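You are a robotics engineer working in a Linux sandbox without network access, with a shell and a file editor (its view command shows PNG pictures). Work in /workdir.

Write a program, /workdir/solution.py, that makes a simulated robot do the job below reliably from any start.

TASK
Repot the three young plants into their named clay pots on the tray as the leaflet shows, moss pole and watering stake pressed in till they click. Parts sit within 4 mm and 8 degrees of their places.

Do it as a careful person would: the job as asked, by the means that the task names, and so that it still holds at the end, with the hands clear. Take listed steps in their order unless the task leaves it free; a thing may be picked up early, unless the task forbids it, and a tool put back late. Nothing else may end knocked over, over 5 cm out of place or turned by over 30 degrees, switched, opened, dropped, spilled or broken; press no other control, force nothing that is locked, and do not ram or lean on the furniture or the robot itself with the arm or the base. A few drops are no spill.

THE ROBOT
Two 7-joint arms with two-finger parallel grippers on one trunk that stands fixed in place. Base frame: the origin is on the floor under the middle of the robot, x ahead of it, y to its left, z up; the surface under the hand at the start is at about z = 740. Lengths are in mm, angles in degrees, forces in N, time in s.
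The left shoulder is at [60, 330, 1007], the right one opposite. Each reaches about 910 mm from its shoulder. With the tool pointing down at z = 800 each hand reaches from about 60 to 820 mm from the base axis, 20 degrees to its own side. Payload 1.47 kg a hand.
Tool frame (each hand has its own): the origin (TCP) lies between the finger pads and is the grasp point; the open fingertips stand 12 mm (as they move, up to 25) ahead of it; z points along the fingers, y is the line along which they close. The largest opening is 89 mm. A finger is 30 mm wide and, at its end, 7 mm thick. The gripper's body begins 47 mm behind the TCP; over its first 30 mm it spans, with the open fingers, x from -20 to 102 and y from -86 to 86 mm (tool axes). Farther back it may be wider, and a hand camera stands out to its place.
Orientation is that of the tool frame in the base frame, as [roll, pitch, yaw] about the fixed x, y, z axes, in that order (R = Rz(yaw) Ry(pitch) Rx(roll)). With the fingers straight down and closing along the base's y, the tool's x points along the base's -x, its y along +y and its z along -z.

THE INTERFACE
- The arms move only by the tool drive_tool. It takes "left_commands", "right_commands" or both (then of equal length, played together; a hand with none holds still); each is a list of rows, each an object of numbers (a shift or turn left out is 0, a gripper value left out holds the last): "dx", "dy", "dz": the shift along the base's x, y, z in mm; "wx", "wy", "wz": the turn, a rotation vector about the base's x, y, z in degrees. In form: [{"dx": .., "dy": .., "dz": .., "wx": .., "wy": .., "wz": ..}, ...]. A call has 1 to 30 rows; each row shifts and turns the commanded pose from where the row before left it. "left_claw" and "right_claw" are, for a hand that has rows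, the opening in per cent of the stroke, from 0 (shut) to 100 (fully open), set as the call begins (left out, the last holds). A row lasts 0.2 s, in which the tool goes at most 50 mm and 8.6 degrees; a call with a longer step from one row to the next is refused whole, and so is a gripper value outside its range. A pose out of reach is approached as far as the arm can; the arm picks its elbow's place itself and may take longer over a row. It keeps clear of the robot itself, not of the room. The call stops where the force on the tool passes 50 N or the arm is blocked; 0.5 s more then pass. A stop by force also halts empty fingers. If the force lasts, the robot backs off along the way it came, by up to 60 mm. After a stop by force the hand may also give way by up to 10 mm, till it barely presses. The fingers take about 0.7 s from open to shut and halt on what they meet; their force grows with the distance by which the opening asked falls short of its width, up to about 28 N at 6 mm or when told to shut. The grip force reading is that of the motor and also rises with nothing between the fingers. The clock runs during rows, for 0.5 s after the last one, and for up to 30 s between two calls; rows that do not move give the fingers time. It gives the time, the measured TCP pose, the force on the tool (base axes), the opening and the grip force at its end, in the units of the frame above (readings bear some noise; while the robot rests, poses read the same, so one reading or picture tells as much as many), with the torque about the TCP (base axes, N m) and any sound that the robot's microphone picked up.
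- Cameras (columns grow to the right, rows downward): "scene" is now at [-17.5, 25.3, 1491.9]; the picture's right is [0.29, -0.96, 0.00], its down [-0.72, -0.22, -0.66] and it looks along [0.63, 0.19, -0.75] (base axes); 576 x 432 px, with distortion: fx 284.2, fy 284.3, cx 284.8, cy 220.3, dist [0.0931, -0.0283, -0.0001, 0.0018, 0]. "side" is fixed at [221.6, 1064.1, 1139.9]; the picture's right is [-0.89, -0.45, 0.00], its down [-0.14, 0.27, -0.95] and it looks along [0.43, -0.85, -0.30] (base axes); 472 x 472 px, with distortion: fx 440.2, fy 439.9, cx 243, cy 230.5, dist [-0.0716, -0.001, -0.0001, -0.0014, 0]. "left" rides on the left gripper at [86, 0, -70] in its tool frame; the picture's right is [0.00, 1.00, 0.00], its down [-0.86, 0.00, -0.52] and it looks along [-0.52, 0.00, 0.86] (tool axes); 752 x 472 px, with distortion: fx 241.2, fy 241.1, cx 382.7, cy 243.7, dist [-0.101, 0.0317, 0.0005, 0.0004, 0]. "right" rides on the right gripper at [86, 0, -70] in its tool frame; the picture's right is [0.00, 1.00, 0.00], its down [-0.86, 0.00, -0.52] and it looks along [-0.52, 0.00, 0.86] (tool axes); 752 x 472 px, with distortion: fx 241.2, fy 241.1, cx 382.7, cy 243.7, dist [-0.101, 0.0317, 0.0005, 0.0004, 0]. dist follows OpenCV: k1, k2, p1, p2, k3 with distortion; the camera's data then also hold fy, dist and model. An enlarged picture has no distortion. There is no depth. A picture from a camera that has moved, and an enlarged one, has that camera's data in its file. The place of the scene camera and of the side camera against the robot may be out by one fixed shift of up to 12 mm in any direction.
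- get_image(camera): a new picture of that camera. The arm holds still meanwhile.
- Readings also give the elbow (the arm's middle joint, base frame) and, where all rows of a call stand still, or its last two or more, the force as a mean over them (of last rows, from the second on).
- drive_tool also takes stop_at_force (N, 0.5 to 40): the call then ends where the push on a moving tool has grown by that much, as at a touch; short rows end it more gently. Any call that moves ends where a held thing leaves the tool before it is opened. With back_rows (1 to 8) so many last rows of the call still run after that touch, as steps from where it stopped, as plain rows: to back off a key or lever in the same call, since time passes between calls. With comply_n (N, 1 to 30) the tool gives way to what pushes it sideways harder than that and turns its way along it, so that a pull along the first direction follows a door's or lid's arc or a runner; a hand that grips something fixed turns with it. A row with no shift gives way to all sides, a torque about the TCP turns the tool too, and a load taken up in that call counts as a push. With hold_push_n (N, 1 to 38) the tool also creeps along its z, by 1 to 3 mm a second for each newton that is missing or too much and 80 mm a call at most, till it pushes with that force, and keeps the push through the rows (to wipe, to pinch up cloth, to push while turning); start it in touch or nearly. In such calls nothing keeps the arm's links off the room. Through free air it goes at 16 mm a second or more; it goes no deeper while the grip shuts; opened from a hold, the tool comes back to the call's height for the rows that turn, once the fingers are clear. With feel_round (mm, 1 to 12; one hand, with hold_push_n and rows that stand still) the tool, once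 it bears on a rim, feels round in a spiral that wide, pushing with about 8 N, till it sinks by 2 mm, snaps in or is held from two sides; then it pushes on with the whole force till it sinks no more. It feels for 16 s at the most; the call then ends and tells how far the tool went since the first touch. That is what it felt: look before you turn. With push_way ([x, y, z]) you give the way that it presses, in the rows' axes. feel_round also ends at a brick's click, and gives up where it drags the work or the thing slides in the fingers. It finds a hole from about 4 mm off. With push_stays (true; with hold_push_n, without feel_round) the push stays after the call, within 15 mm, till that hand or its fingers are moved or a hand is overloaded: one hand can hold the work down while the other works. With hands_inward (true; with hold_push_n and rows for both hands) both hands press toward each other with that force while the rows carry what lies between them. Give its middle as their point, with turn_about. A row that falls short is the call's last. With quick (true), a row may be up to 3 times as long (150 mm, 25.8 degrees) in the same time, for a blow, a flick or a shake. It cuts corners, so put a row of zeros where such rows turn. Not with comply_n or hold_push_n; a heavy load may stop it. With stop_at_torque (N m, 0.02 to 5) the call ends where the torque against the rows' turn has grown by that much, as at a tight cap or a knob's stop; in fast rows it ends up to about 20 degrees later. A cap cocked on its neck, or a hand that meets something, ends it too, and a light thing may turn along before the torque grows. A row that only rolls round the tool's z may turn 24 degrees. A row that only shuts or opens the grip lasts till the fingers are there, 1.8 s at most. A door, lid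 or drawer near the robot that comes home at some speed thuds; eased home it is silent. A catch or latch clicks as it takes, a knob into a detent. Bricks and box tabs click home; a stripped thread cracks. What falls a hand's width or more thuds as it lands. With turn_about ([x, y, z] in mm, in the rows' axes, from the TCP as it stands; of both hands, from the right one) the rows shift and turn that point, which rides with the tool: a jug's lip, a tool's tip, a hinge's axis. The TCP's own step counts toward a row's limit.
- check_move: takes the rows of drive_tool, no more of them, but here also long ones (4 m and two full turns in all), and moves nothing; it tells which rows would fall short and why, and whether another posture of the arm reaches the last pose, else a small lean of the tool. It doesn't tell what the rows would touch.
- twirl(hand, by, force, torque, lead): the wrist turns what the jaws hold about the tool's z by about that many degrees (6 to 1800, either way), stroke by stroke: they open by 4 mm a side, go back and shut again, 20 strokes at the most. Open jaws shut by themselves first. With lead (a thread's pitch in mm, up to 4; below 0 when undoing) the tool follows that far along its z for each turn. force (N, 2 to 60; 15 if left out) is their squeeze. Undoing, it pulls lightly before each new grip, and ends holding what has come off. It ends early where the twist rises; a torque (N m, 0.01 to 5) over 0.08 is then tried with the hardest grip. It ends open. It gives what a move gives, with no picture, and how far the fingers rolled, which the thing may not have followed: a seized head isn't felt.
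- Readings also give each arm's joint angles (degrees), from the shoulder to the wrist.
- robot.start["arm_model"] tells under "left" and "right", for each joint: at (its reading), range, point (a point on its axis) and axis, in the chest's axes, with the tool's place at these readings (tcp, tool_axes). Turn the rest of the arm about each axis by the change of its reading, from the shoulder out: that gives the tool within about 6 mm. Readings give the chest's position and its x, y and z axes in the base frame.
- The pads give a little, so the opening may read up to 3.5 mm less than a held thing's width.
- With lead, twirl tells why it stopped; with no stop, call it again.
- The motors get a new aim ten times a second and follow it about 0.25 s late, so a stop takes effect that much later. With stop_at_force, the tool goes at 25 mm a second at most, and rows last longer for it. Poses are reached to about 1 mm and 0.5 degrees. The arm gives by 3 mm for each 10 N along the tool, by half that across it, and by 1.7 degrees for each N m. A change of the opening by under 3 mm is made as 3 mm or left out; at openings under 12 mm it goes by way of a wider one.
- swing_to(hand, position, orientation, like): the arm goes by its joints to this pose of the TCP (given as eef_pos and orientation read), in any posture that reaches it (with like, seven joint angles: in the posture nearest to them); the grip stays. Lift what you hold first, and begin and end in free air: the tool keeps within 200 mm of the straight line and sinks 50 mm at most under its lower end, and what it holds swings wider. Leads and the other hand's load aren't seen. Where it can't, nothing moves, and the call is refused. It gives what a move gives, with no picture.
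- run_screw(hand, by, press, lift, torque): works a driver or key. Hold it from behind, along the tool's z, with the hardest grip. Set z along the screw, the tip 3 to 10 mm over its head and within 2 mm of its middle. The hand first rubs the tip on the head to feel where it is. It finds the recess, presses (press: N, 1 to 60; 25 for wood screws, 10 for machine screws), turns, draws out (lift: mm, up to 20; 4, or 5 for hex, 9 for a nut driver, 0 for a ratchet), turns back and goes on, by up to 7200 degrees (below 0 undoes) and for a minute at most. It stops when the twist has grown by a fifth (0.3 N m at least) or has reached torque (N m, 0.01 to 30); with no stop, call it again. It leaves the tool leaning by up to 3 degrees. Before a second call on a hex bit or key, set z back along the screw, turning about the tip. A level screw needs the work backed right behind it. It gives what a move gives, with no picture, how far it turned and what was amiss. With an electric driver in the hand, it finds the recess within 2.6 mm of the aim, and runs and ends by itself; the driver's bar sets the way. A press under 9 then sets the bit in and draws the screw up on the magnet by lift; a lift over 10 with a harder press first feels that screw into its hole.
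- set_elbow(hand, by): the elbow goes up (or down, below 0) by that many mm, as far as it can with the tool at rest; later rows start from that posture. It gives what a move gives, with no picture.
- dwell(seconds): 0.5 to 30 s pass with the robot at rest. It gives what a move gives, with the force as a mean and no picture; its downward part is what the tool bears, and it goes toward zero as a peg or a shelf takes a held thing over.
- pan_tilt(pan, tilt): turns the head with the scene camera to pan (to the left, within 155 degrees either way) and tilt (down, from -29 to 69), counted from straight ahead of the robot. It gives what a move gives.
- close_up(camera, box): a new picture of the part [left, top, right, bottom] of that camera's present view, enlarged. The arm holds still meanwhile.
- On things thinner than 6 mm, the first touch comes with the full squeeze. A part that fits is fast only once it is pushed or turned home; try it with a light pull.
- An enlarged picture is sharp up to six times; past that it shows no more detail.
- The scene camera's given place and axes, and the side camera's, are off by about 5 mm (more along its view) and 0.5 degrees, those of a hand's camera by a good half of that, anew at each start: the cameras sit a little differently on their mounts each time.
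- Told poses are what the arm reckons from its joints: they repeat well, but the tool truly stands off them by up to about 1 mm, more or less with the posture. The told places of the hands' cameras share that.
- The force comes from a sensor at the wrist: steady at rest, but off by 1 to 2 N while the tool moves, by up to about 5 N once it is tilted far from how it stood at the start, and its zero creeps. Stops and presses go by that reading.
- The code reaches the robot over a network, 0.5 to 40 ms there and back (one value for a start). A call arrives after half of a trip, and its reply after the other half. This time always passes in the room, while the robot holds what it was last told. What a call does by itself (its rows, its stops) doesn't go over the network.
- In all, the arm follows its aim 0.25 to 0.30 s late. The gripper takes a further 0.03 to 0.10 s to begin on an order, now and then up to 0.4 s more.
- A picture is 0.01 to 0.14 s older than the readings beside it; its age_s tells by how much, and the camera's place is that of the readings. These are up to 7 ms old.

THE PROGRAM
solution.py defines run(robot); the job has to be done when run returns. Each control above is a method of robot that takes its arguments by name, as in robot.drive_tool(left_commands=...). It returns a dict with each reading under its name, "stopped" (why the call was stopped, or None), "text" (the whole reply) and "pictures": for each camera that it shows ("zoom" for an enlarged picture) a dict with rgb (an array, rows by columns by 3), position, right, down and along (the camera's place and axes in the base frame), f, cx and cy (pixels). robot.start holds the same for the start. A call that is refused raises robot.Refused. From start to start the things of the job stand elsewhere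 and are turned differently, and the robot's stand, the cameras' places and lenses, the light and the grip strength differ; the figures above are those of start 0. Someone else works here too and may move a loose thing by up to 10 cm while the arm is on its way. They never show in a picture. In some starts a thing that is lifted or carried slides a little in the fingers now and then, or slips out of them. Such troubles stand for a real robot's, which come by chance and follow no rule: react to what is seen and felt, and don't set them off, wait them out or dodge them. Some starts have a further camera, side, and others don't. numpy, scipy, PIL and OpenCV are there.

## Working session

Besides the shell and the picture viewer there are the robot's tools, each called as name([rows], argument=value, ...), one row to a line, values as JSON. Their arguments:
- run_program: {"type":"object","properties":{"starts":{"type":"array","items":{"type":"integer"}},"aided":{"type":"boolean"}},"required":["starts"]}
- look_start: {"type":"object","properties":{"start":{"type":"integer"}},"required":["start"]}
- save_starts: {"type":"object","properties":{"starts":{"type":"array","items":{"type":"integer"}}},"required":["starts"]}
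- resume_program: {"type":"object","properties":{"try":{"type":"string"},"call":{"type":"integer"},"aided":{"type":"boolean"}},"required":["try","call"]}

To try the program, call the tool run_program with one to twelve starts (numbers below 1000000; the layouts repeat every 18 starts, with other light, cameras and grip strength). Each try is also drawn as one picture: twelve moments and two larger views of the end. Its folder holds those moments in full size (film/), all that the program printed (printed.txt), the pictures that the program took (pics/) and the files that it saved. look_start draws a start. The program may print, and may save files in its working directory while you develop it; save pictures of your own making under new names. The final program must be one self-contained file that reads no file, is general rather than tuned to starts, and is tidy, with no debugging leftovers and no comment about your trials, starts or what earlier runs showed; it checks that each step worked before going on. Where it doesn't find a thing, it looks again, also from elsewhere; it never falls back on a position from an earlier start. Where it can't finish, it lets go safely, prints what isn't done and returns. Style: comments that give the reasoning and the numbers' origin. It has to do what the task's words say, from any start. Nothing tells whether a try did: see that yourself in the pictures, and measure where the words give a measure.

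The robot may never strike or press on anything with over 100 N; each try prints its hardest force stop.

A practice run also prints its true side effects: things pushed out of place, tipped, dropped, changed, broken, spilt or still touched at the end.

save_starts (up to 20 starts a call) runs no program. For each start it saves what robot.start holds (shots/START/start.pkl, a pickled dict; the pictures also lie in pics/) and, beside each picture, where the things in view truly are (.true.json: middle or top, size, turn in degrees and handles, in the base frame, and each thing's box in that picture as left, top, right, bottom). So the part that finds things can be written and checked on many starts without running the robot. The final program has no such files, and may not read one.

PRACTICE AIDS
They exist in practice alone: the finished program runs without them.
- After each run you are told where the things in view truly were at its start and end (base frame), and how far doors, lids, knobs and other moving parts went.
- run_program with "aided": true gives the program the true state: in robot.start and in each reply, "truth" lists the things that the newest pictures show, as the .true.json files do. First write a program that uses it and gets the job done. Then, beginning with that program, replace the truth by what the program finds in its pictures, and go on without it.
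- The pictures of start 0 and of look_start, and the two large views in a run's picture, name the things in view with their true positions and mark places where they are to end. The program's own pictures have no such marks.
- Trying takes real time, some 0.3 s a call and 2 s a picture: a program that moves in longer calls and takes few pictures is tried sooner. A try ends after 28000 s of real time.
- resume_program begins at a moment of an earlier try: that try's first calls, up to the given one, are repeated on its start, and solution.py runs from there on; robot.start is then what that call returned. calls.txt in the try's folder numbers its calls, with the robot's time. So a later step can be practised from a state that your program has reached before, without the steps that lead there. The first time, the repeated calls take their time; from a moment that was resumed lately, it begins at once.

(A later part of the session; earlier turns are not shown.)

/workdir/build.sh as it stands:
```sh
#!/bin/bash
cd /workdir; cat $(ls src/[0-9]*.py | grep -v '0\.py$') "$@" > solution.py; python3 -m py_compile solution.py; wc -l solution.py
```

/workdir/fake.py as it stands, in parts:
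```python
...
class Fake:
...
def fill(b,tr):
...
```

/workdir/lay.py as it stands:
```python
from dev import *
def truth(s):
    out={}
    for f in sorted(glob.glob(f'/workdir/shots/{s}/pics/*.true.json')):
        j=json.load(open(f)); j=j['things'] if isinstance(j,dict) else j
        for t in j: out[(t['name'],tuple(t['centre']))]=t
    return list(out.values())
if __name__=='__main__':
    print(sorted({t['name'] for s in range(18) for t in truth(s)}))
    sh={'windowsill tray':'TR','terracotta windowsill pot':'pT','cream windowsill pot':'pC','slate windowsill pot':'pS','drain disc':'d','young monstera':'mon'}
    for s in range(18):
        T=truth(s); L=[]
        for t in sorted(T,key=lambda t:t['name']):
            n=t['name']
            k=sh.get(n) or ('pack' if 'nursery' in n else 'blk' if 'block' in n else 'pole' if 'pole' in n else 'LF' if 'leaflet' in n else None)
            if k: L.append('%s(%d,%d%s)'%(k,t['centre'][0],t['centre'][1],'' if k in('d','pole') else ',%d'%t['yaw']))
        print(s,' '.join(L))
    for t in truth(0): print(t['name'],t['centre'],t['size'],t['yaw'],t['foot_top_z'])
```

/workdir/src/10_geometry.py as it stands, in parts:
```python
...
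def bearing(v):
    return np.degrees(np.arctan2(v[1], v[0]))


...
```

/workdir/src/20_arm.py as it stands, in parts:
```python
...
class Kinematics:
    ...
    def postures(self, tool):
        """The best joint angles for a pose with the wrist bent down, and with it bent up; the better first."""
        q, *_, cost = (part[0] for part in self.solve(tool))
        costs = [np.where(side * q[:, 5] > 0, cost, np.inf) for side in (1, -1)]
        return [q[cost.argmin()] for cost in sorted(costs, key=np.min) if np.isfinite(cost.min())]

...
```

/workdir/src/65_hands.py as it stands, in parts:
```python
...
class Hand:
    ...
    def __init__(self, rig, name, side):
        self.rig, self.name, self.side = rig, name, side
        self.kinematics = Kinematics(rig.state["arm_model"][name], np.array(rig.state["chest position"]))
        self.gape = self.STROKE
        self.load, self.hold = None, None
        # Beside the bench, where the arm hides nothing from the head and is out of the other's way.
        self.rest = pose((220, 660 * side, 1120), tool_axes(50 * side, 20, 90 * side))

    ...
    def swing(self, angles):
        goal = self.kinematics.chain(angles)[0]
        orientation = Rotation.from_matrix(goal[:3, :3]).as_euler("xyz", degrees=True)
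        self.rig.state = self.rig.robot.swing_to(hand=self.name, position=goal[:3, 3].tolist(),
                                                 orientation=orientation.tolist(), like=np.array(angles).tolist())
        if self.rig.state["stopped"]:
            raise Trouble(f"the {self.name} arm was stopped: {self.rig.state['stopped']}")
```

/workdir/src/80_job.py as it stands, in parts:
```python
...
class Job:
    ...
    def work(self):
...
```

```bash
cd /workdir && cat truth_tail.py fake.py t8.py dev.py; python3 lay.py
```

```text
import pickle, time, traceback
def fill(b,tr):
    g=lambda n:[t for t in tr if n in t['name']]
    P=lambda t,yaw=None:upright(*t['centre'][:2],t['foot_top_z'][0],t['yaw'] if yaw is None else yaw)
    t=g('tray')[0]; b.tray.T=P(t,wrap(t['yaw']+90,180)-90)
    for p in b.pots: p.T=P(g(p.name.split()[0]+' windowsill')[0])
    for d,t in zip(b.discs,g('disc')): d.T=P(t)
    for p in b.plants: p.T=P(g(p.name)[0])@pose((0,9.2,0))
    b.pack.T=upright(*b.plants[1].at[:2],740,yaw_of(b.plants[1].T))
    b.pole.T=P(g('pole')[0]); b.stake.T=P(g('stake')[0]); b.block.T=upright(*(b.pole.at+b.stake.at)[:2]/2,740,bearing(b.pole.at-b.stake.at))
    x,y=b.tray.at[:2]
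    b.fixed=[sheet((x+105,y-110,740),np.array([0,490,0]),np.array([110,0,270]),8),sheet((940,-900,740),np.array([0,1800,0]),np.array([0,0,700]),15),sheet((x+105,y-110,740),np.array([200,0,0]),np.array([110,0,270]),8)]
LOG=[]; OUT=open('log.txt','w')
def say(*a): print(*a,file=OUT,flush=True)
class Eyes:
    def __init__(s,job): s.job=job
    def shot(s,tag,cam,thing=None,box=None):
        j=s.job; r=j.robot.get_image(camera=cam) if box is None else j.robot.close_up(camera=cam,box=box)
        LOG.append(dict(tag=tag,cam=cam,thing=thing and j.bench.things.index(thing),pic=list(r['pictures'].values())[0],truth=r.get('truth'),state={k:v for k,v in j.state.items() if k not in('pictures','truth')},belief=[t.T for t in j.bench.things],load=[(h.load and j.bench.things.index(h.load),h.hold,h.gape) for h in j.hands]))
        return r['truth']
    def true_pose(s,tr,thing):
        c=[t for t in tr if all(w in t['name'] for w in thing.name.split())]
        if not c: say('   not in truth'); return None
        t=min(c,key=lambda t:norm(np.array(t['centre'][:2])-thing.at[:2]))
        T=upright(*t['centre'][:2],t['foot_top_z'][0],t['yaw'])@pose((0,9.2*isinstance(thing,Plant),0))
        say('   truth',thing.name,t['centre'],t['size'],'yaw',t['yaw'],'tilt',t['tilt'],t['foot_top_z'],'| belief',thing.at.round(1),round(yaw_of(thing.T),1),'diff',(T[:3,3]-thing.at).round(1))
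        return T
    def read(s,hand,tag):
        st=s.job.state; say(tag,hand.name,'t',st['t'],hand.tool[:3,3].round(1),'F',hand.reading('contact_force'),'M',hand.reading('ft_torque'),'op',hand.opening,hand.reading('grasp_force'),hand.angles.round(),st['stopped'] or '',[l for l in st['text'].split('\n') if any(w in l for w in('sound','heard','click','thud'))] or '')
    def survey(s):
        j=s.job; tr={}
        for h in j.hands: h.glide(shifted(h.tool,(-20,0,1132-h.tool[2,3])),(40,7))
        for h in j.hands: h.swing(h.kinematics.postures(h.rest)[0]); s.read(h,'rest')
        j.state=j.robot.pan_tilt(pan=12,tilt=48)
        fill(j.bench,s.shot('scene','scene'))
    def before_pick(s,hand,thing):
        s.read(hand,'--- entry '+thing.name); T=s.true_pose(s.shot('entry',hand.name,thing),thing)
        if T is not None and norm(T[:3,3]-thing.at)>1.5: thing.T=upright(*T[:3,3],yaw_of(thing.T))
    def gripped(s,hand):
        g=inverse(hand.hold); s.read(hand,'gripped az %d tilt %d camup %d'%(bearing(g[:3,2]),180-lean_of(g),g[2,0]>0))
    def lifted(s,hand): s.read(hand,'lifted'); s.true_pose(s.shot('lifted',hand.name,hand.load),hand.load)
    def before_put(s,hand,move,final):
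        s.read(hand,'above'); s.true_pose(s.shot('above',hand.name,hand.load),hand.load)
        if isinstance(hand.load,(Plant,Cane)): s.shot('above','scene',hand.load,[190,110,390,260])
    def near_put(s,hand): s.read(hand,'near')
    def seated(s,hand,seat): s.read(hand,'seated %s'%(hand.tool[:3,3]-seat[:3,3]).round(1))
    def after_put(s,hand,thing):
        s.read(hand,'out'); T=s.true_pose(s.shot('out',hand.name,thing),thing)
        if T is not None: thing.T=T
def run(robot):
    job=Job(robot)
    try: job.work()
    except Exception: traceback.print_exc(file=OUT); print(traceback.format_exc()[-600:])
    pickle.dump(dict(start=robot.start,data=LOG),open('data.pkl','wb')); OUT.close()
from dev import *
from lay import truth
class Refused(Exception): pass
class Fake:
    Refused=Refused
    def __init__(s,n):
        s.start=start(n); s.st={k:v for k,v in s.start.items() if k!='pictures'}; s.t=0
        s.kin={h:Kinematics(s.start['arm_model'][h],np.array(s.start['chest position'])) for h in('left','right')}
    def drive_tool(s,**k):
        for h in s.kin:
            if h+'_commands' not in k: continue
            T=toolof(s.st,h); q=np.array(s.st[h+'_joint angles']); assert 1<=len(k[h+'_commands'])<=30
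            for r in k[h+'_commands']:
                d=np.array([r.get(a,0) for a in('dx','dy','dz','wx','wy','wz')]); assert norm(d[:3])<=50 and norm(d[3:])<=8.6,d
                N=pose(T[:3,3]+d[:3],Rotation.from_rotvec(d[3:],degrees=True).as_matrix()@T[:3,:3]); s.t+=max(.2,norm(d[:3])/25 if 'stop_at_force' in k else 0)
                tr=s.kin[h].follow(q,Leg(T,N).steps())
                if tr is None: print('   FAKE: fell short'); break
                q=tr[0][-1]; T=N; s.st[h+'_elbow']=tr[1][-1]
            s.st[h+'_eef_pos']=T[:3,3]; s.st[h+'_orientation']=Rotation.from_matrix(T[:3,:3]).as_euler('xyz',degrees=True); s.st[h+'_joint angles']=q
            if h+'_claw' in k: s.st[h+'_opening']=k[h+'_claw']*.888
        s.t+=.5; s.st['stopped']=None; s.st['text']=''; s.st['t']=s.t; return dict(s.st)
def fill(b,tr):
    g=lambda n:[t for t in tr if n in t['name']]
    P=lambda t,yaw=None:upright(*t['centre'][:2],t['foot_top_z'][0],t['yaw'] if yaw is None else yaw)
    t=g('tray')[0]; b.tray.T=P(t,wrap(t['yaw']+90,180)-90)
    for p in b.pots: p.T=P(g(p.name.split()[0]+' windowsill')[0])
    for d,t in zip(b.discs,g('disc')): d.T=P(t)
    for p in b.plants:
        t=g(p.name)[0]; p.T=P(t)@pose((0,9.2,0))
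    b.pack.T=upright(*b.plants[1].at[:2],740,yaw_of(b.plants[1].T))
    b.pole.T=P(g('pole')[0]); b.stake.T=P(g('stake')[0]); b.block.T=upright(*(b.pole.at+b.stake.at)[:2]/2,740,bearing(b.pole.at-b.stake.at))
    x,y=b.tray.at[:2]
    b.fixed=[sheet((x+105,y-110,740),np.array([0,490,0]),np.array([110,0,270]),8),sheet((940,-900,740),np.array([0,1800,0]),np.array([0,0,700]),15),sheet((x+105,y-110,740),np.array([200,0,0]),np.array([110,0,270]),8)]
from fake import *
class Rig: pass
def describe(m):
    z=m.grip[:3,2]; return '%s az %d tilt %d camup %d z %d'%(m.hand.name,bearing(z),np.degrees(np.arccos(-z[2])),m.grip[2,0]>0,m.grip[2,3])
for s in map(int,sys.argv[1:]):
    rig=Rig(); rig.robot=Fake(s); rig.state=rig.robot.st; hands=[Hand(rig,'left',1),Hand(rig,'right',-1)]; b=Bench(); fill(b,truth(s))
    for h in hands:
        q=h.kinematics.best(h.rest)[0][0]; rig.state[h.name+'_joint angles']=q; rig.state[h.name+'_eef_pos']=h.rest[:3,3]; rig.state[h.name+'_orientation']=Rotation.from_matrix(h.rest[:3,:3]).as_euler('xyz',degrees=True)
    jobs=[(p,b.tray.ring(k-1)) for k,p in enumerate(b.pots)]+[(d,b.tray.ring(k-1)@pose((0,0,8+20))) for k,d in enumerate(b.discs)]
    PT=[b.tray.ring(k-1)@upright(0,0,14,110*(k==2)) for k in range(3)]
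    jobs+=[(b.plants[k],PT[k]) for k in (2,1,0)]+[(b.pole,PT[0]@pose((0,22,38))),(b.stake,PT[2]@pose((0,22,38)))]
    print('start',s)
    for th,T in jobs:
        for stage in range(2):
            t0=time.time(); pl=Planner(b,th); H=[(h,0) for h in hands]; tg=[T@upright(0,0,0,a) for a in th.turns]
            ms=pl.moves(H,th.T,tg); kind='direct'
            if not ms or ms[0][0]>25:
                m2=pl.stopovers(H,th.T,tg)
                if m2: ms=m2; kind='stop'
            t1=time.time()
            if not ms: print('  ',th.name,'NONE',round(t1-t0,1),[(round(c,1),describe(Move(h,th,pl.grips[k],0,0,0))) for P_,g_ in (([th.T],th.gape),(tg,th.release)) for c,h,k in pl.usable(H,P_,g_,4)]); th.T=T; break
            n=next((i for i,(c,m) in enumerate(ms[:5]) if pl.rehearsed(m)),None); c,m=ms[n or 0]
            if n is None:
                pick,put=m.pick_poses(),m.put_poses(); K=m.hand.kinematics
                print('     best q',[K.best(T_)[0][0].round() for T_ in (pick[1],put[1])],K.best(np.array(pick+put))[-1],m.descent and m.descent[2])
            print('  ',th.name,kind,round(c,1),describe(m),'reh',n,m.target[:2,3].round(),round(yaw_of(m.target)),'t %.1f %.1f'%(t1-t0,time.time()-t1)); th.T=m.target
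            if kind=='direct':
                th.T=T@pose((0,0,-20*isinstance(th,Disc))); break
import glob,json,pickle,os,sys,time
for _f in sorted(glob.glob('/workdir/src/[0-9]*.py')):
    if not _f.endswith('0.py'): exec(compile(open(_f).read(),_f,'exec'))
np.set_printoptions(precision=2,suppress=True,linewidth=170)
def loadpic(f):
    c=json.load(open(f[:-4]+'.json')); c['rgb']=cv2.imread(f)[...,::-1]; return c
def start(s): return pickle.load(open(f'/workdir/shots/{s}/start.pkl','rb'))
def toolof(r,h): return pose(r[h+'_eef_pos'],Rotation.from_euler('xyz',r[h+'_orientation'],degrees=True).as_matrix())
def save(f,rgb): cv2.imwrite(f,np.clip(rgb,0,255).astype('u1')[...,::-1])
['cane block', 'cedar slat', 'cream windowsill pot', 'drain disc', 'leaflet', 'moss pole', 'nursery pack', 'slate windowsill pot', 'terracotta windowsill pot', 'watering stake', 'windowsill tray', 'young elephant ear', 'young money tree', 'young monstera']
0 blk(472,95,-94) pC(384,504,-98) d(582,313) d(602,227) d(600,78) pole(502,93) pack(681,-102,-105) pS(430,219,-81) pT(717,583,16) TR(724,231,-90) mon(790,-140,-15)
1 blk(559,-90,-93) pC(482,494,152) d(550,157) d(586,14) d(386,-42) pole(589,-92) pack(688,-275,-66) pS(418,184,-19) pT(740,418,-91) TR(728,67,-89) mon(797,-236,24)
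2 blk(564,30,-96) pC(495,410,-89) d(494,525) d(567,211) d(453,123) pole(594,27) pack(697,-103,-85) pS(416,256,-56) pT(707,539,10) TR(707,206,-90) mon(812,-101,5)
3 blk(565,-104,-101) pC(553,427,-30) d(579,96) d(506,4) d(452,136) pole(594,-109) pack(634,-216,-93) pS(472,270,-103) pT(733,515,-88) TR(734,100,-93) mon(748,-232,-3)
4 blk(494,-33,-84) pC(395,428,117) d(586,183) d(494,128) d(584,66) pole(524,-30) pack(602,-197,-78) pS(459,266,-101) pT(681,556,20) TR(726,153,-89) mon(715,-182,12)
5 pC(477,608,-3) d(537,303) d(397,219) d(492,-24) pole(535,137) pS(456,458,-176) pT(683,608,-29) TR(708,243,-88) mon(811,-164,-21)
6 blk(556,-36,-99) pC(439,461,96) d(379,15) d(557,98) d(860,-30) pole(586,-40) pack(567,-176,-84) pS(523,264,46) pT(708,437,170) TR(708,133,-90) mon(682,-172,6)
7 blk(512,-60,-86) pC(599,571,5) d(593,136) d(599,456) d(552,41) pole(542,-58) pS(493,253,94) pT(722,425,166) TR(729,95,-91) mon(831,-211,13)
8 blk(590,-60,-67) pC(490,503,-81) d(604,173) d(589,83) d(459,84) pole(617,-48) pack(722,-236,-110) pS(505,326,-87) pT(722,512,61) TR(739,149,-90) mon(826,-283,-20)
9 blk(552,-62,-62) pC(521,527,-29) d(601,242) d(437,154) d(581,76) pole(579,-48) pack(614,-196,-94) pS(519,352,170) pT(716,461,-151) TR(724,155,-93) mon(728,-213,-4)
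10 blk(561,45,-89) pC(454,592,-64) d(378,94) d(611,211) d(491,165) pole(591,46) pack(704,-60,-89) pS(479,304,-84) pT(686,597,-163) TR(720,230,-90) mon(819,-67,1)
11 pC(508,479,-5) d(666,358) d(484,162) d(513,64) pole(571,-90) pack(677,-216,-94) pS(553,330,-171) pT(654,480,93) TR(732,72,88) mon(791,-233,-4)
12 blk(535,11,-104) pC(533,644,117) d(463,223) d(573,132) d(470,329) pole(564,4) pack(633,-121,-82) pS(515,463,-36) pT(729,558,3) TR(716,187,-87) mon(748,-114,8)
13 blk(565,-62,-90) pC(559,529,73) d(499,163) d(427,-78) d(514,54) pole(595,-62) pack(662,-172,-92) pS(543,307,2) pT(721,513,69) TR(722,142,-95) mon(776,-184,-2)
14 blk(542,44,-89) pC(532,650,7) d(560,333) d(572,142) d(421,128) pole(572,45) pack(665,-120,-70) pS(511,481,98) pT(732,550,111) TR(732,227,-94) mon(776,-90,20)
15 blk(569,41,-90) pC(514,606,111) d(491,215) d(522,125) d(592,268) LF(934,330,-92) pole(599,41) pack(711,-117,-115) pS(467,405,114) pT(724,608,-55) TR(720,230,-90) mon(812,-173,-25)
16 blk(565,-112,-90) pC(451,443,-90) d(442,64) d(573,159) d(586,24) pole(595,-112) pack(654,-230,-80) pS(479,304,-171) pT(712,486,12) TR(726,90,-89) mon(768,-219,10)
17 blk(470,32,-110) pC(512,498,-20) d(488,181) d(570,147) d(437,-80) pole(498,22) pack(629,-222,-91) pS(501,331,-64) pT(727,422,140) TR(732,56,87) mon(744,-233,-1)
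windowsill tray [724.0, 231.0, 750.0] [410.0, 125.0, 20.0] -90.0 [740.0, 760.0]
terracotta windowsill pot [717.0, 583.0, 790.0] [110.0, 110.0, 101.0] 16.0 [740.0, 841.0]
drain disc [582.0, 313.0, 755.0] [56.0, 56.0, 31.0] 23.0 [740.0, 771.0]
young monstera [790.0, -140.0, 861.0] [87.0, 100.0, 225.0] -15.0 [748.0, 973.0]
cream windowsill pot [384.0, 504.0, 790.0] [110.0, 110.0, 101.0] -98.0 [740.0, 841.0]
drain disc [602.0, 227.0, 755.0] [56.0, 56.0, 31.0] -93.0 [740.0, 771.0]
young money tree [679.0, -112.0, 856.0] [104.0, 102.0, 217.0] -15.0 [748.0, 965.0]
slate windowsill pot [430.0, 219.0, 790.0] [110.0, 110.0, 101.0] -81.0 [740.0, 841.0]
drain disc [600.0, 78.0, 755.0] [56.0, 56.0, 31.0] -71.0 [740.0, 771.0]
young elephant ear [568.0, -81.0, 872.0] [82.0, 100.0, 249.0] -15.0 [748.0, 997.0]
moss pole [502.0, 93.0, 857.0] [25.0, 25.0, 222.0] -94.0 [746.0, 968.0]
watering stake [442.0, 97.0, 808.0] [28.0, 28.0, 124.0] -94.0 [746.0, 870.0]
cane block [472.0, 95.0, 759.0] [60.0, 116.0, 38.0] -94.0 [740.0, 778.0]
nursery pack [681.0, -102.0, 777.0] [93.0, 321.0, 75.0] -105.0 [740.0, 815.0]
cedar slat [525.0, -415.0, 750.0] [200.0, 20.0, 20.0] -88.0 [740.0, 760.0]
cedar slat [577.0, -419.0, 750.0] [200.0, 20.0, 20.0] -91.0 [740.0, 760.0]
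```

View /workdir/start0/pics/000_scene.png

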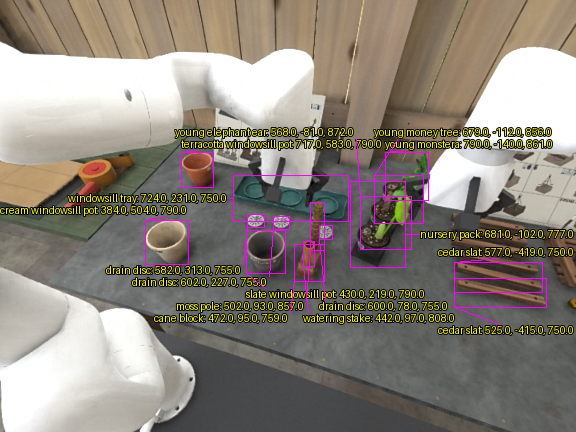

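View /workdir/start0/pics/000_side.png

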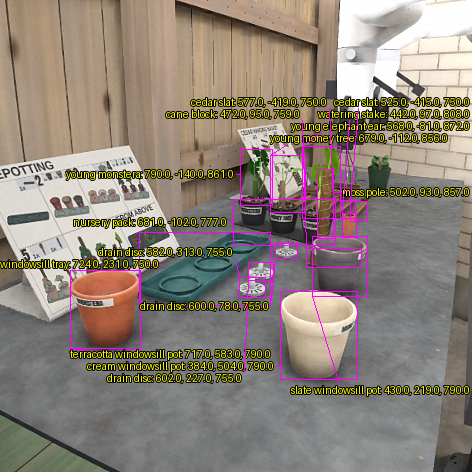

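```bash
cd /workdir && cat runs/009*/log.txt; ls runs runs/009*; cat t4.py rectv.py prof.py
```

```text
rest left t 5.8 [ 219.7  660.1 1119.7] F [ 0.4 -0.2  0.2] M [0.03 0.02 0.02] op 88.8 0.1 [ -63.  -37.   -3.  131.    4.   67. -107.]  
rest right t 9.5 [ 220.  -660.5 1119.7] F [-0.4  0.4 -0.1] M [-0.06 -0.05  0.01] op 88.8 0.0 [ -63.  -37.   -3.  131.    4.   67. -107.]  
Traceback (most recent call last):
  File "solution.py", line 1251, in run
    try: job.work()
         ~~~~~~~~^^
  File "solution.py", line 1190, in work
    self.bring(pot, bench.tray.ring(k - 1))
    ~~~~~~~~~~^^^^^^^^^^^^^^^^^^^^^^^^^^^^^
  File "solution.py", line 1181, in bring
    self.pick(move)
    ~~~~~~~~~^^^^^^
  File "solution.py", line 1124, in pick
    self.swing(hand, top)
    ~~~~~~~~~~^^^^^^^^^^^
  File "solution.py", line 1098, in swing
    self.rise(hand)
    ~~~~~~~~~^^^^^^
  File "solution.py", line 1093, in rise
    raise Trouble(f"no free way up for the {hand.name} hand")
<run_path>.Trouble: no free way up for the left hand
runs:
002_start0
003_start0
004_start0
005_start0
006_start0
007_start0
008_start0
008_start11
009_start0

runs/009_start0:
calls.txt
data.pkl
film
film.png
log.txt
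pics
printed.txt
solution.py
from dev import *
from ba import ba,NOM
seg=[[(-10,44.4,11.95),(10,44.4,11.95),(0,-1,1),1,12],[(-14.7,44.4,6),(-14.7,44.4,-22),(-1,-1,0),1,16],[(15.2,51.4,7),(15.2,51.4,0),(1,1,0),1,6],[(14.6,52.95,-6),(14.6,52.9,-24),(1,1,0),1,12],
     [(13.8,47.5,12.5),(13.8,50,12.5),(0,0,1),1,5],[(6,71.1,-38),(6,79.8,-47),(0,1,1),1,12],[(25,2,-47.6),(25,26,-47.6),(0,0,1),-1,8]]
def outline(seg):
    o=np.vstack([line_outline(*s) for s in seg]); m=o*[1,-1,1,1,-1,1,1,-1,1,1]; return np.vstack([o,m])
def search(view,o,shifts,gap):
    _,normal,_,_=edge_profiles(view,np.eye(4),o,1)
    px=view.pixels(o[None,:,:3]+shifts[:,None])
    a,b=view.colours(px+gap*normal),view.colours(px-gap*normal)
    ch=((a-b)/((a+b).mean(-1,keepdims=True)/2+40)).mean(-1)*o[:,9]
    m=(np.clip(ch,-.1,.25)*view.inside(px,2)).sum(1)
    return shifts[m.argmax()]
t=np.arange(-8,8.1,.8); G=np.stack(np.meshgrid(t,t,t),-1).reshape(-1,3)
def cal(v,n=6):
    v.place=NOM.copy()
    s=search(v,outline(seg[:n]),G,2.)
    return fit_outline([v],pose(s),lambda e:outline(seg[:n]),[2,2,2,.01,.01,.01],(1.2,1))
if __name__=='__main__':
  for st in (0,11):
    D=pickle.load(open(f'runs/008_start{st}/data.pkl','rb'))
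    for h in('left','right'):
        for d in [dict(pic=D['start']['pictures'][h],tag='start')]+[d for d in D['data'] if d['cam']==h and d['tag']!='calz']:
            v=View(d['pic']); T,sh=cal(v); o=outline(seg[6:]); t_,n_,f_,_=find_edges(v,T,o,12)
            print(st,h,d['tag'],T[:3,3],round(sh,2),np.median(np.sum((t_-v.pixels(apply(T,o[:,:3])))*n_,1)).round(2))
  R=[]
  for s in range(18):
    for h in('left','right'):
        T,sh=cal(View(start(s)['pictures'][h])); R.append(np.r_[T[:3,3],sh])
  R=np.array(R); print(R.reshape(-1,8),R.mean(0),R.std(0))
from dev import *
def rect(v,o,a,b,ra,rb,S=5,gain=1):
    g=np.stack(np.meshgrid(np.arange(*ra,1/S),np.arange(rb[1],rb[0],-1/S)),-1); P=np.array(o,float)+g[...,:1]*np.array(a)+g[...,1:]*np.array(b)
    im=np.clip(cv2.remap(v.rgb,v.pixels(P).astype('f4'),None,cv2.INTER_CUBIC)*1.*gain,0,255).astype('u1'); ov=im.copy()
    for t in range(-300,300,10):
        x=int(round((t-ra[0])*S)); y=int(round((rb[1]-t)*S)); cv2.line(ov,(x,0),(x,9999),(0,255,255)); cv2.line(ov,(0,y),(9999,y),(0,255,255))
    im=cv2.addWeighted(im,.72,ov,.28,0)
    for t in range(-300,300,20):
        x=int(round((t-ra[0])*S)); y=int(round((rb[1]-t)*S)); cv2.putText(im,str(t),(x+1,10),0,.38,(255,255,0)); cv2.putText(im,str(t),(0,y-1),0,.38,(255,255,0))
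    return im
def side(v,c,ra,rb,**k):
    d=unit((np.array(c)-v.eye)*(1,1,0)); return rect(v,c,np.cross(d,UP),UP,ra,rb,**k)
def top(v,c,r,**k): return rect(v,c,(0,-1,0),(1,0,0),(-r,r),(-r,r),**k)
def sheet(f,ims,cols=3):
    rows=[]
    for k in range(0,len(ims),cols):
        H=max(i.shape[0] for i in ims[k:k+cols]); rows.append(np.hstack([np.pad(i,((0,H-i.shape[0]),(0,4),(0,0))) for i in ims[k:k+cols]]))
    W=max(r.shape[1] for r in rows); save(f,np.vstack([np.pad(r,((0,4),(0,W-r.shape[1]),(0,0))) for r in rows]))
from dev import *
from ba import NOM
BIAS=np.array([1.1,0,-1.9])
SH={'left':np.array([-0.97,-3.07,-0.68])-BIAS,'right':np.array([1.23,.75,-1.6])-BIAS}
def views0():
    out=[]
    for run in ('003','007','008'):
        for f in sorted(glob.glob(f'runs/{run}_start0/pics/*.png')):
            k=f[:-4].split('_')[-1]
            if k in('left','right'): h=k
            elif k!='zoom': h=None; continue
            if run=='007' and k=='zoom' and int(f[-12:-9])>=25: h='right' if int(f[-12:-9])<56 else 'left'
            if h is None: continue
            v=View(loadpic(f))
            if v.eye[2]>1400: continue
            v.tool=v.told@inverse(NOM); v.place=v.tool@pose(-SH[h])@NOM; v.f=f; out.append(v)
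    return out
def hough(V,c,rs,zs,maxscale=1.3):
    acc=np.zeros((len(zs),len(rs))); n=0; o=ring(1.,0,72)
    for v in V:
        mid=np.r_[c[:2],c[2]+zs.mean()]
        if not 0<v.scale(mid)<maxscale or not v.inside(v.pixels(mid),15): continue
        P=c+rs[None,:,None,None]*o+zs[:,None,None,None]*UP
        px=v.pixels(P); t=unit(v.pixels(P+.3*np.cross(UP,o))-px); nn=t[...,::-1]*(1,-1)
        a,b=v.colours(px+.8*nn),v.colours(px-.8*nn); ch=np.linalg.norm(a-b,axis=-1)/((a+b).mean(-1)/2+40)
        acc+=(np.minimum(ch,.2)*v.inside(px)).mean(-1); n+=1
    return acc/max(n,1),n
def show(acc,rs,zs,S=8):
    im=cv2.resize(((acc-acc.min())/np.ptp(acc)*255).astype('u1')[::-1],None,fx=S*(rs[1]-rs[0]),fy=S*(zs[1]-zs[0]),interpolation=cv2.INTER_CUBIC); im=cv2.applyColorMap(im,cv2.COLORMAP_JET)[...,::-1].copy()
    for g in range(0,300,10):
        x=int((g-rs[0]+.25)*S); y=int((zs[-1]-g+.25)*S); cv2.line(im,(x,0),(x,9999),(0,0,0)); cv2.line(im,(0,y),(9999,y),(0,0,0)); cv2.putText(im,str(g),(x+1,10),0,.4,(255,255,255)); cv2.putText(im,str(g),(0,y-1),0,.4,(255,255,255))
    return im
def peaks(acc,rs,zs,k=6):
    m=(acc==ndimage.maximum_filter(acc,5)); i,j=np.nonzero(m); o=np.argsort(-acc[i,j])[:k]; return [(float(rs[j[a]]),float(zs[i[a]]),round(float(acc[i[a],j[a]]),3)) for a in o]
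if __name__=='__main__':
    V=views0(); print(len(V)); ims=[]
    for name,c,r,z in (('slate',(430,219,740),(25,60),(-3,106)),('terra',(717,583,740),(25,60),(-3,106)),('ring',(724,231,740),(28,52),(-3,20)),('disc',(600,78,740),(2,34),(-3,36)),('cup',(681,-102,740),(25,52),(55,85)),('stake',(442,97,740),(3,20),(110,136))):
        rs,zs=np.arange(*r,.5),np.arange(*z,.5); a,n=hough(V,np.array(c,float),rs,zs,1.8 if name=='terra' else 1.3); print(name,n,peaks(a,rs,zs)); ims.append(show(a,rs,zs))
    H=max(i.shape[0] for i in ims); save('a.png',np.hstack([np.pad(i,((0,H-i.shape[0]),(0,6),(0,0))) for i in ims]))
```

```bash
cd /workdir && sed -i 's/pose((220, 660 \* side, 1120)/pose((220, 660 * side, 1130)/' src/65_hands.py && cat >> fake.py <<'EOF'
def _swing(s,hand,position,orientation,like):
    s.st[hand+'_eef_pos']=np.array(position); s.st[hand+'_orientation']=np.array(orientation); s.st[hand+'_joint angles']=np.array(like); s.t+=3; s.st['t']=s.t; s.st['stopped']=None; return dict(s.st)
Fake.swing_to=_swing
Fake.pan_tilt=lambda s,**k:dict(s.st)
EOF
cat > t10.py <<'EOF'
from fake import *
def describe(m):
    z=m.grip[:3,2]; return '%s az %d tilt %d camup %d z %d'%(m.hand.name,bearing(z),np.degrees(np.arccos(-z[2])),m.grip[2,0]>0,m.grip[2,3])
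class Eyes:
    def __init__(s,job): s.job=job
    def survey(s):
        j=s.job
        for h in j.hands: h.swing(h.kinematics.postures(h.rest)[0])
        fill(j.bench,truth(N))
    def before_pick(s,hand,thing): s.thing=thing
    def gripped(s,hand): pass
    def lifted(s,hand): pass
    def before_put(s,hand,move,final): print('  ',hand.load.name,describe(move),final,'t',round(s.job.state['t']),'cpu',round(time.process_time()-T0,1))
    def near_put(s,hand): pass
    def seated(s,hand,seat): pass
    def after_put(s,hand,thing): pass
import fake,dev
dev.Job.__init__.__globals__['Eyes']=Eyes
Hand.opening=property(lambda h:h.rig.eyes.thing.width)
for N in map(int,sys.argv[1:]):
    print('start',N); T0=time.process_time()
    try: Job(Fake(N)).work()
    except Trouble as e: print('   TROUBLE',e)
EOF
timeout 550 python3 t10.py 0 2 4
```

```text
start 0
   terracotta pot left az 0 tilt 9 camup 0 z 95 True t 21 cpu 2.2
   cream pot left az 29 tilt 9 camup 1 z 95 True t 46 cpu 5.2
   slate pot left az 135 tilt 9 camup 0 z 95 True t 72 cpu 8.8
   drain disc left az 0 tilt 0 camup 0 z 45 True t 96 cpu 10.7
   drain disc left az 29 tilt 8 camup 1 z 44 True t 120 cpu 13.1
   drain disc left az 0 tilt 8 camup 1 z 44 True t 144 cpu 15.9
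   elephant ear left az -75 tilt 45 camup 0 z 117 True t 168 cpu 17.8
   money tree left az 0 tilt 68 camup 1 z 107 True t 195 cpu 21.3
   TROUBLE no free way up for the left hand
start 2
   terracotta pot left az 0 tilt 9 camup 0 z 95 True t 21 cpu 2.3
   cream pot left az 135 tilt 9 camup 0 z 95 True t 46 cpu 6.9
   slate pot left az 60 tilt 9 camup 1 z 95 True t 70 cpu 12.7
   drain disc left az 0 tilt 0 camup 0 z 45 True t 94 cpu 14.4
   drain disc left az 0 tilt 0 camup 0 z 45 True t 118 cpu 16.7
   drain disc left az 180 tilt 8 camup 1 z 44 True t 143 cpu 18.0
   elephant ear left az -59 tilt 59 camup 1 z 109 True t 168 cpu 21.7
   money tree left az 0 tilt 68 camup 1 z 107 True t 196 cpu 25.3
   monstera right az -14 tilt 75 camup 1 z 102 False t 227 cpu 29.4
   monstera left az 105 tilt 75 camup 0 z 102 True t 258 cpu 33.3
   moss pole left az 90 tilt 29 camup 1 z 212 True t 284 cpu 33.9
   watering stake left az -14 tilt 29 camup 1 z 114 True t 315 cpu 35.7
start 4
   terracotta pot left az -30 tilt 9 camup 0 z 95 True t 21 cpu 2.3
   cream pot left az -30 tilt 9 camup 0 z 95 True t 47 cpu 7.0
   slate pot left az 29 tilt 9 camup 1 z 95 True t 72 cpu 9.1
   drain disc left az 0 tilt 8 camup 1 z 44 True t 96 cpu 11.0
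   drain disc left az -30 tilt 8 camup 0 z 44 True t 120 cpu 12.4
   drain disc left az 0 tilt 15 camup 1 z 44 True t 144 cpu 13.7
   elephant ear left az -75 tilt 45 camup 0 z 117 True t 170 cpu 15.5
   money tree right az 75 tilt 75 camup 0 z 112 True t 201 cpu 22.8
   monstera left az 0 tilt 75 camup 1 z 102 False t 233 cpu 31.4
   monstera left az 180 tilt 75 camup 0 z 102 False t 260 cpu 45.7
   moss pole left az 14 tilt 15 camup 1 z 212 True t 286 cpu 46.3
   watering stake left az 45 tilt 15 camup 1 z 114 True t 317 cpu 48.1
```

```bash
cd /workdir && ./build.sh truth_tail.py
```

```text
1253 solution.py
```

run_program(starts=[2], aided=true)

```text
start 2: the program ran to its end; ended at 304 s after 195 calls; force stops 0; side effects: rp monstera is still touched; picture: runs/010_start2/film.png
truly, at the start (base frame, mm): windowsill tray middle [707.0, 206.0, 750.0], turned -90.0 degrees; terracotta windowsill pot middle [707.0, 539.0, 790.0], turned 10.0 degrees; drain disc middle [494.0, 525.0, 755.0], turned 143.0 degrees; young monstera middle [812.0, -101.0, 861.0], turned 5.0 degrees; cream windowsill pot middle [495.0, 410.0, 790.0], turned -89.0 degrees; drain disc middle [567.0, 211.0, 755.0], turned 15.0 degrees; young money tree middle [698.0, -113.0, 856.0], turned 5.0 degrees; slate windowsill pot middle [416.0, 256.0, 790.0], turned -56.0 degrees; drain disc middle [453.0, 123.0, 755.0], turned 149.0 degrees; young elephant ear middle [583.0, -123.0, 872.0], turned 5.0 degrees; moss pole middle [594.0, 27.0, 857.0], turned -96.0 degrees; watering stake middle [534.0, 33.0, 808.0], turned -96.0 degrees; cane block middle [564.0, 30.0, 759.0], turned -96.0 degrees; cedar slat middle [525.0, -415.0, 750.0], turned -88.0 degrees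; nursery pack middle [697.0, -103.0, 777.0], turned -85.0 degrees; cedar slat middle [577.0, -419.0, 750.0], turned -91.0 degrees
truly, at the end (base frame, mm): windowsill tray middle [707.0, 206.0, 750.0], turned -90.0 degrees; terracotta windowsill pot middle [708.0, 340.0, 794.0], turned 91.0 degrees; drain disc middle [709.0, 341.0, 764.0], turned 152.0 degrees; young monstera middle [353.0, 55.0, 858.0], turned -42.0 degrees; cream windowsill pot middle [707.0, 205.0, 794.0], turned -90.0 degrees; drain disc middle [707.0, 204.0, 764.0], turned 32.0 degrees; young money tree middle [697.0, 206.0, 865.0], turned -89.0 degrees; slate windowsill pot middle [706.0, 72.0, 794.0], turned -90.0 degrees; drain disc middle [707.0, 73.0, 764.0], turned 150.0 degrees; young elephant ear middle [710.0, 61.0, 881.0], turned 24.0 degrees; moss pole middle [594.0, 27.0, 857.0], turned -96.0 degrees; watering stake middle [534.0, 33.0, 808.0], turned -96.0 degrees; cane block middle [564.0, 30.0, 759.0], turned -96.0 degrees; nursery pack middle [696.0, -104.0, 777.0], turned -84.0 degrees
    ~~~~~~~~~~^^^^^^^^^^^^^^^^^^^^^^^^^^^^^^^^^^^^^^^^^^^^^^^^^^^^^^^^^^^^^^^^^^^^^^^^^^^^^^^^^^^^^^^^^^^^^^^^^^^^^^^^^^^^^^^^^^^^
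  File "solution.py", line 1182, in bring
    self.put(move, final)
    ~~~~~~~~^^^^^^^^^^^^^
  File "solution.py", line 1169, in put
    hand.glide(out)
    ~~~~~~~~~~^^^^^
  File "solution.py", line 885, in glide
    self.follow([Leg(self.tool, goal)], pace, **options)
    ~~~~~~~~~~~^^^^^^^^^^^^^^^^^^^^^^^^^^^^^^^^^^^^^^^^^
  File "solution.py", line 882, in follow
    raise Trouble(f"the {self.name} arm fell short")
<run_path>.Trouble: the right arm fell short
```

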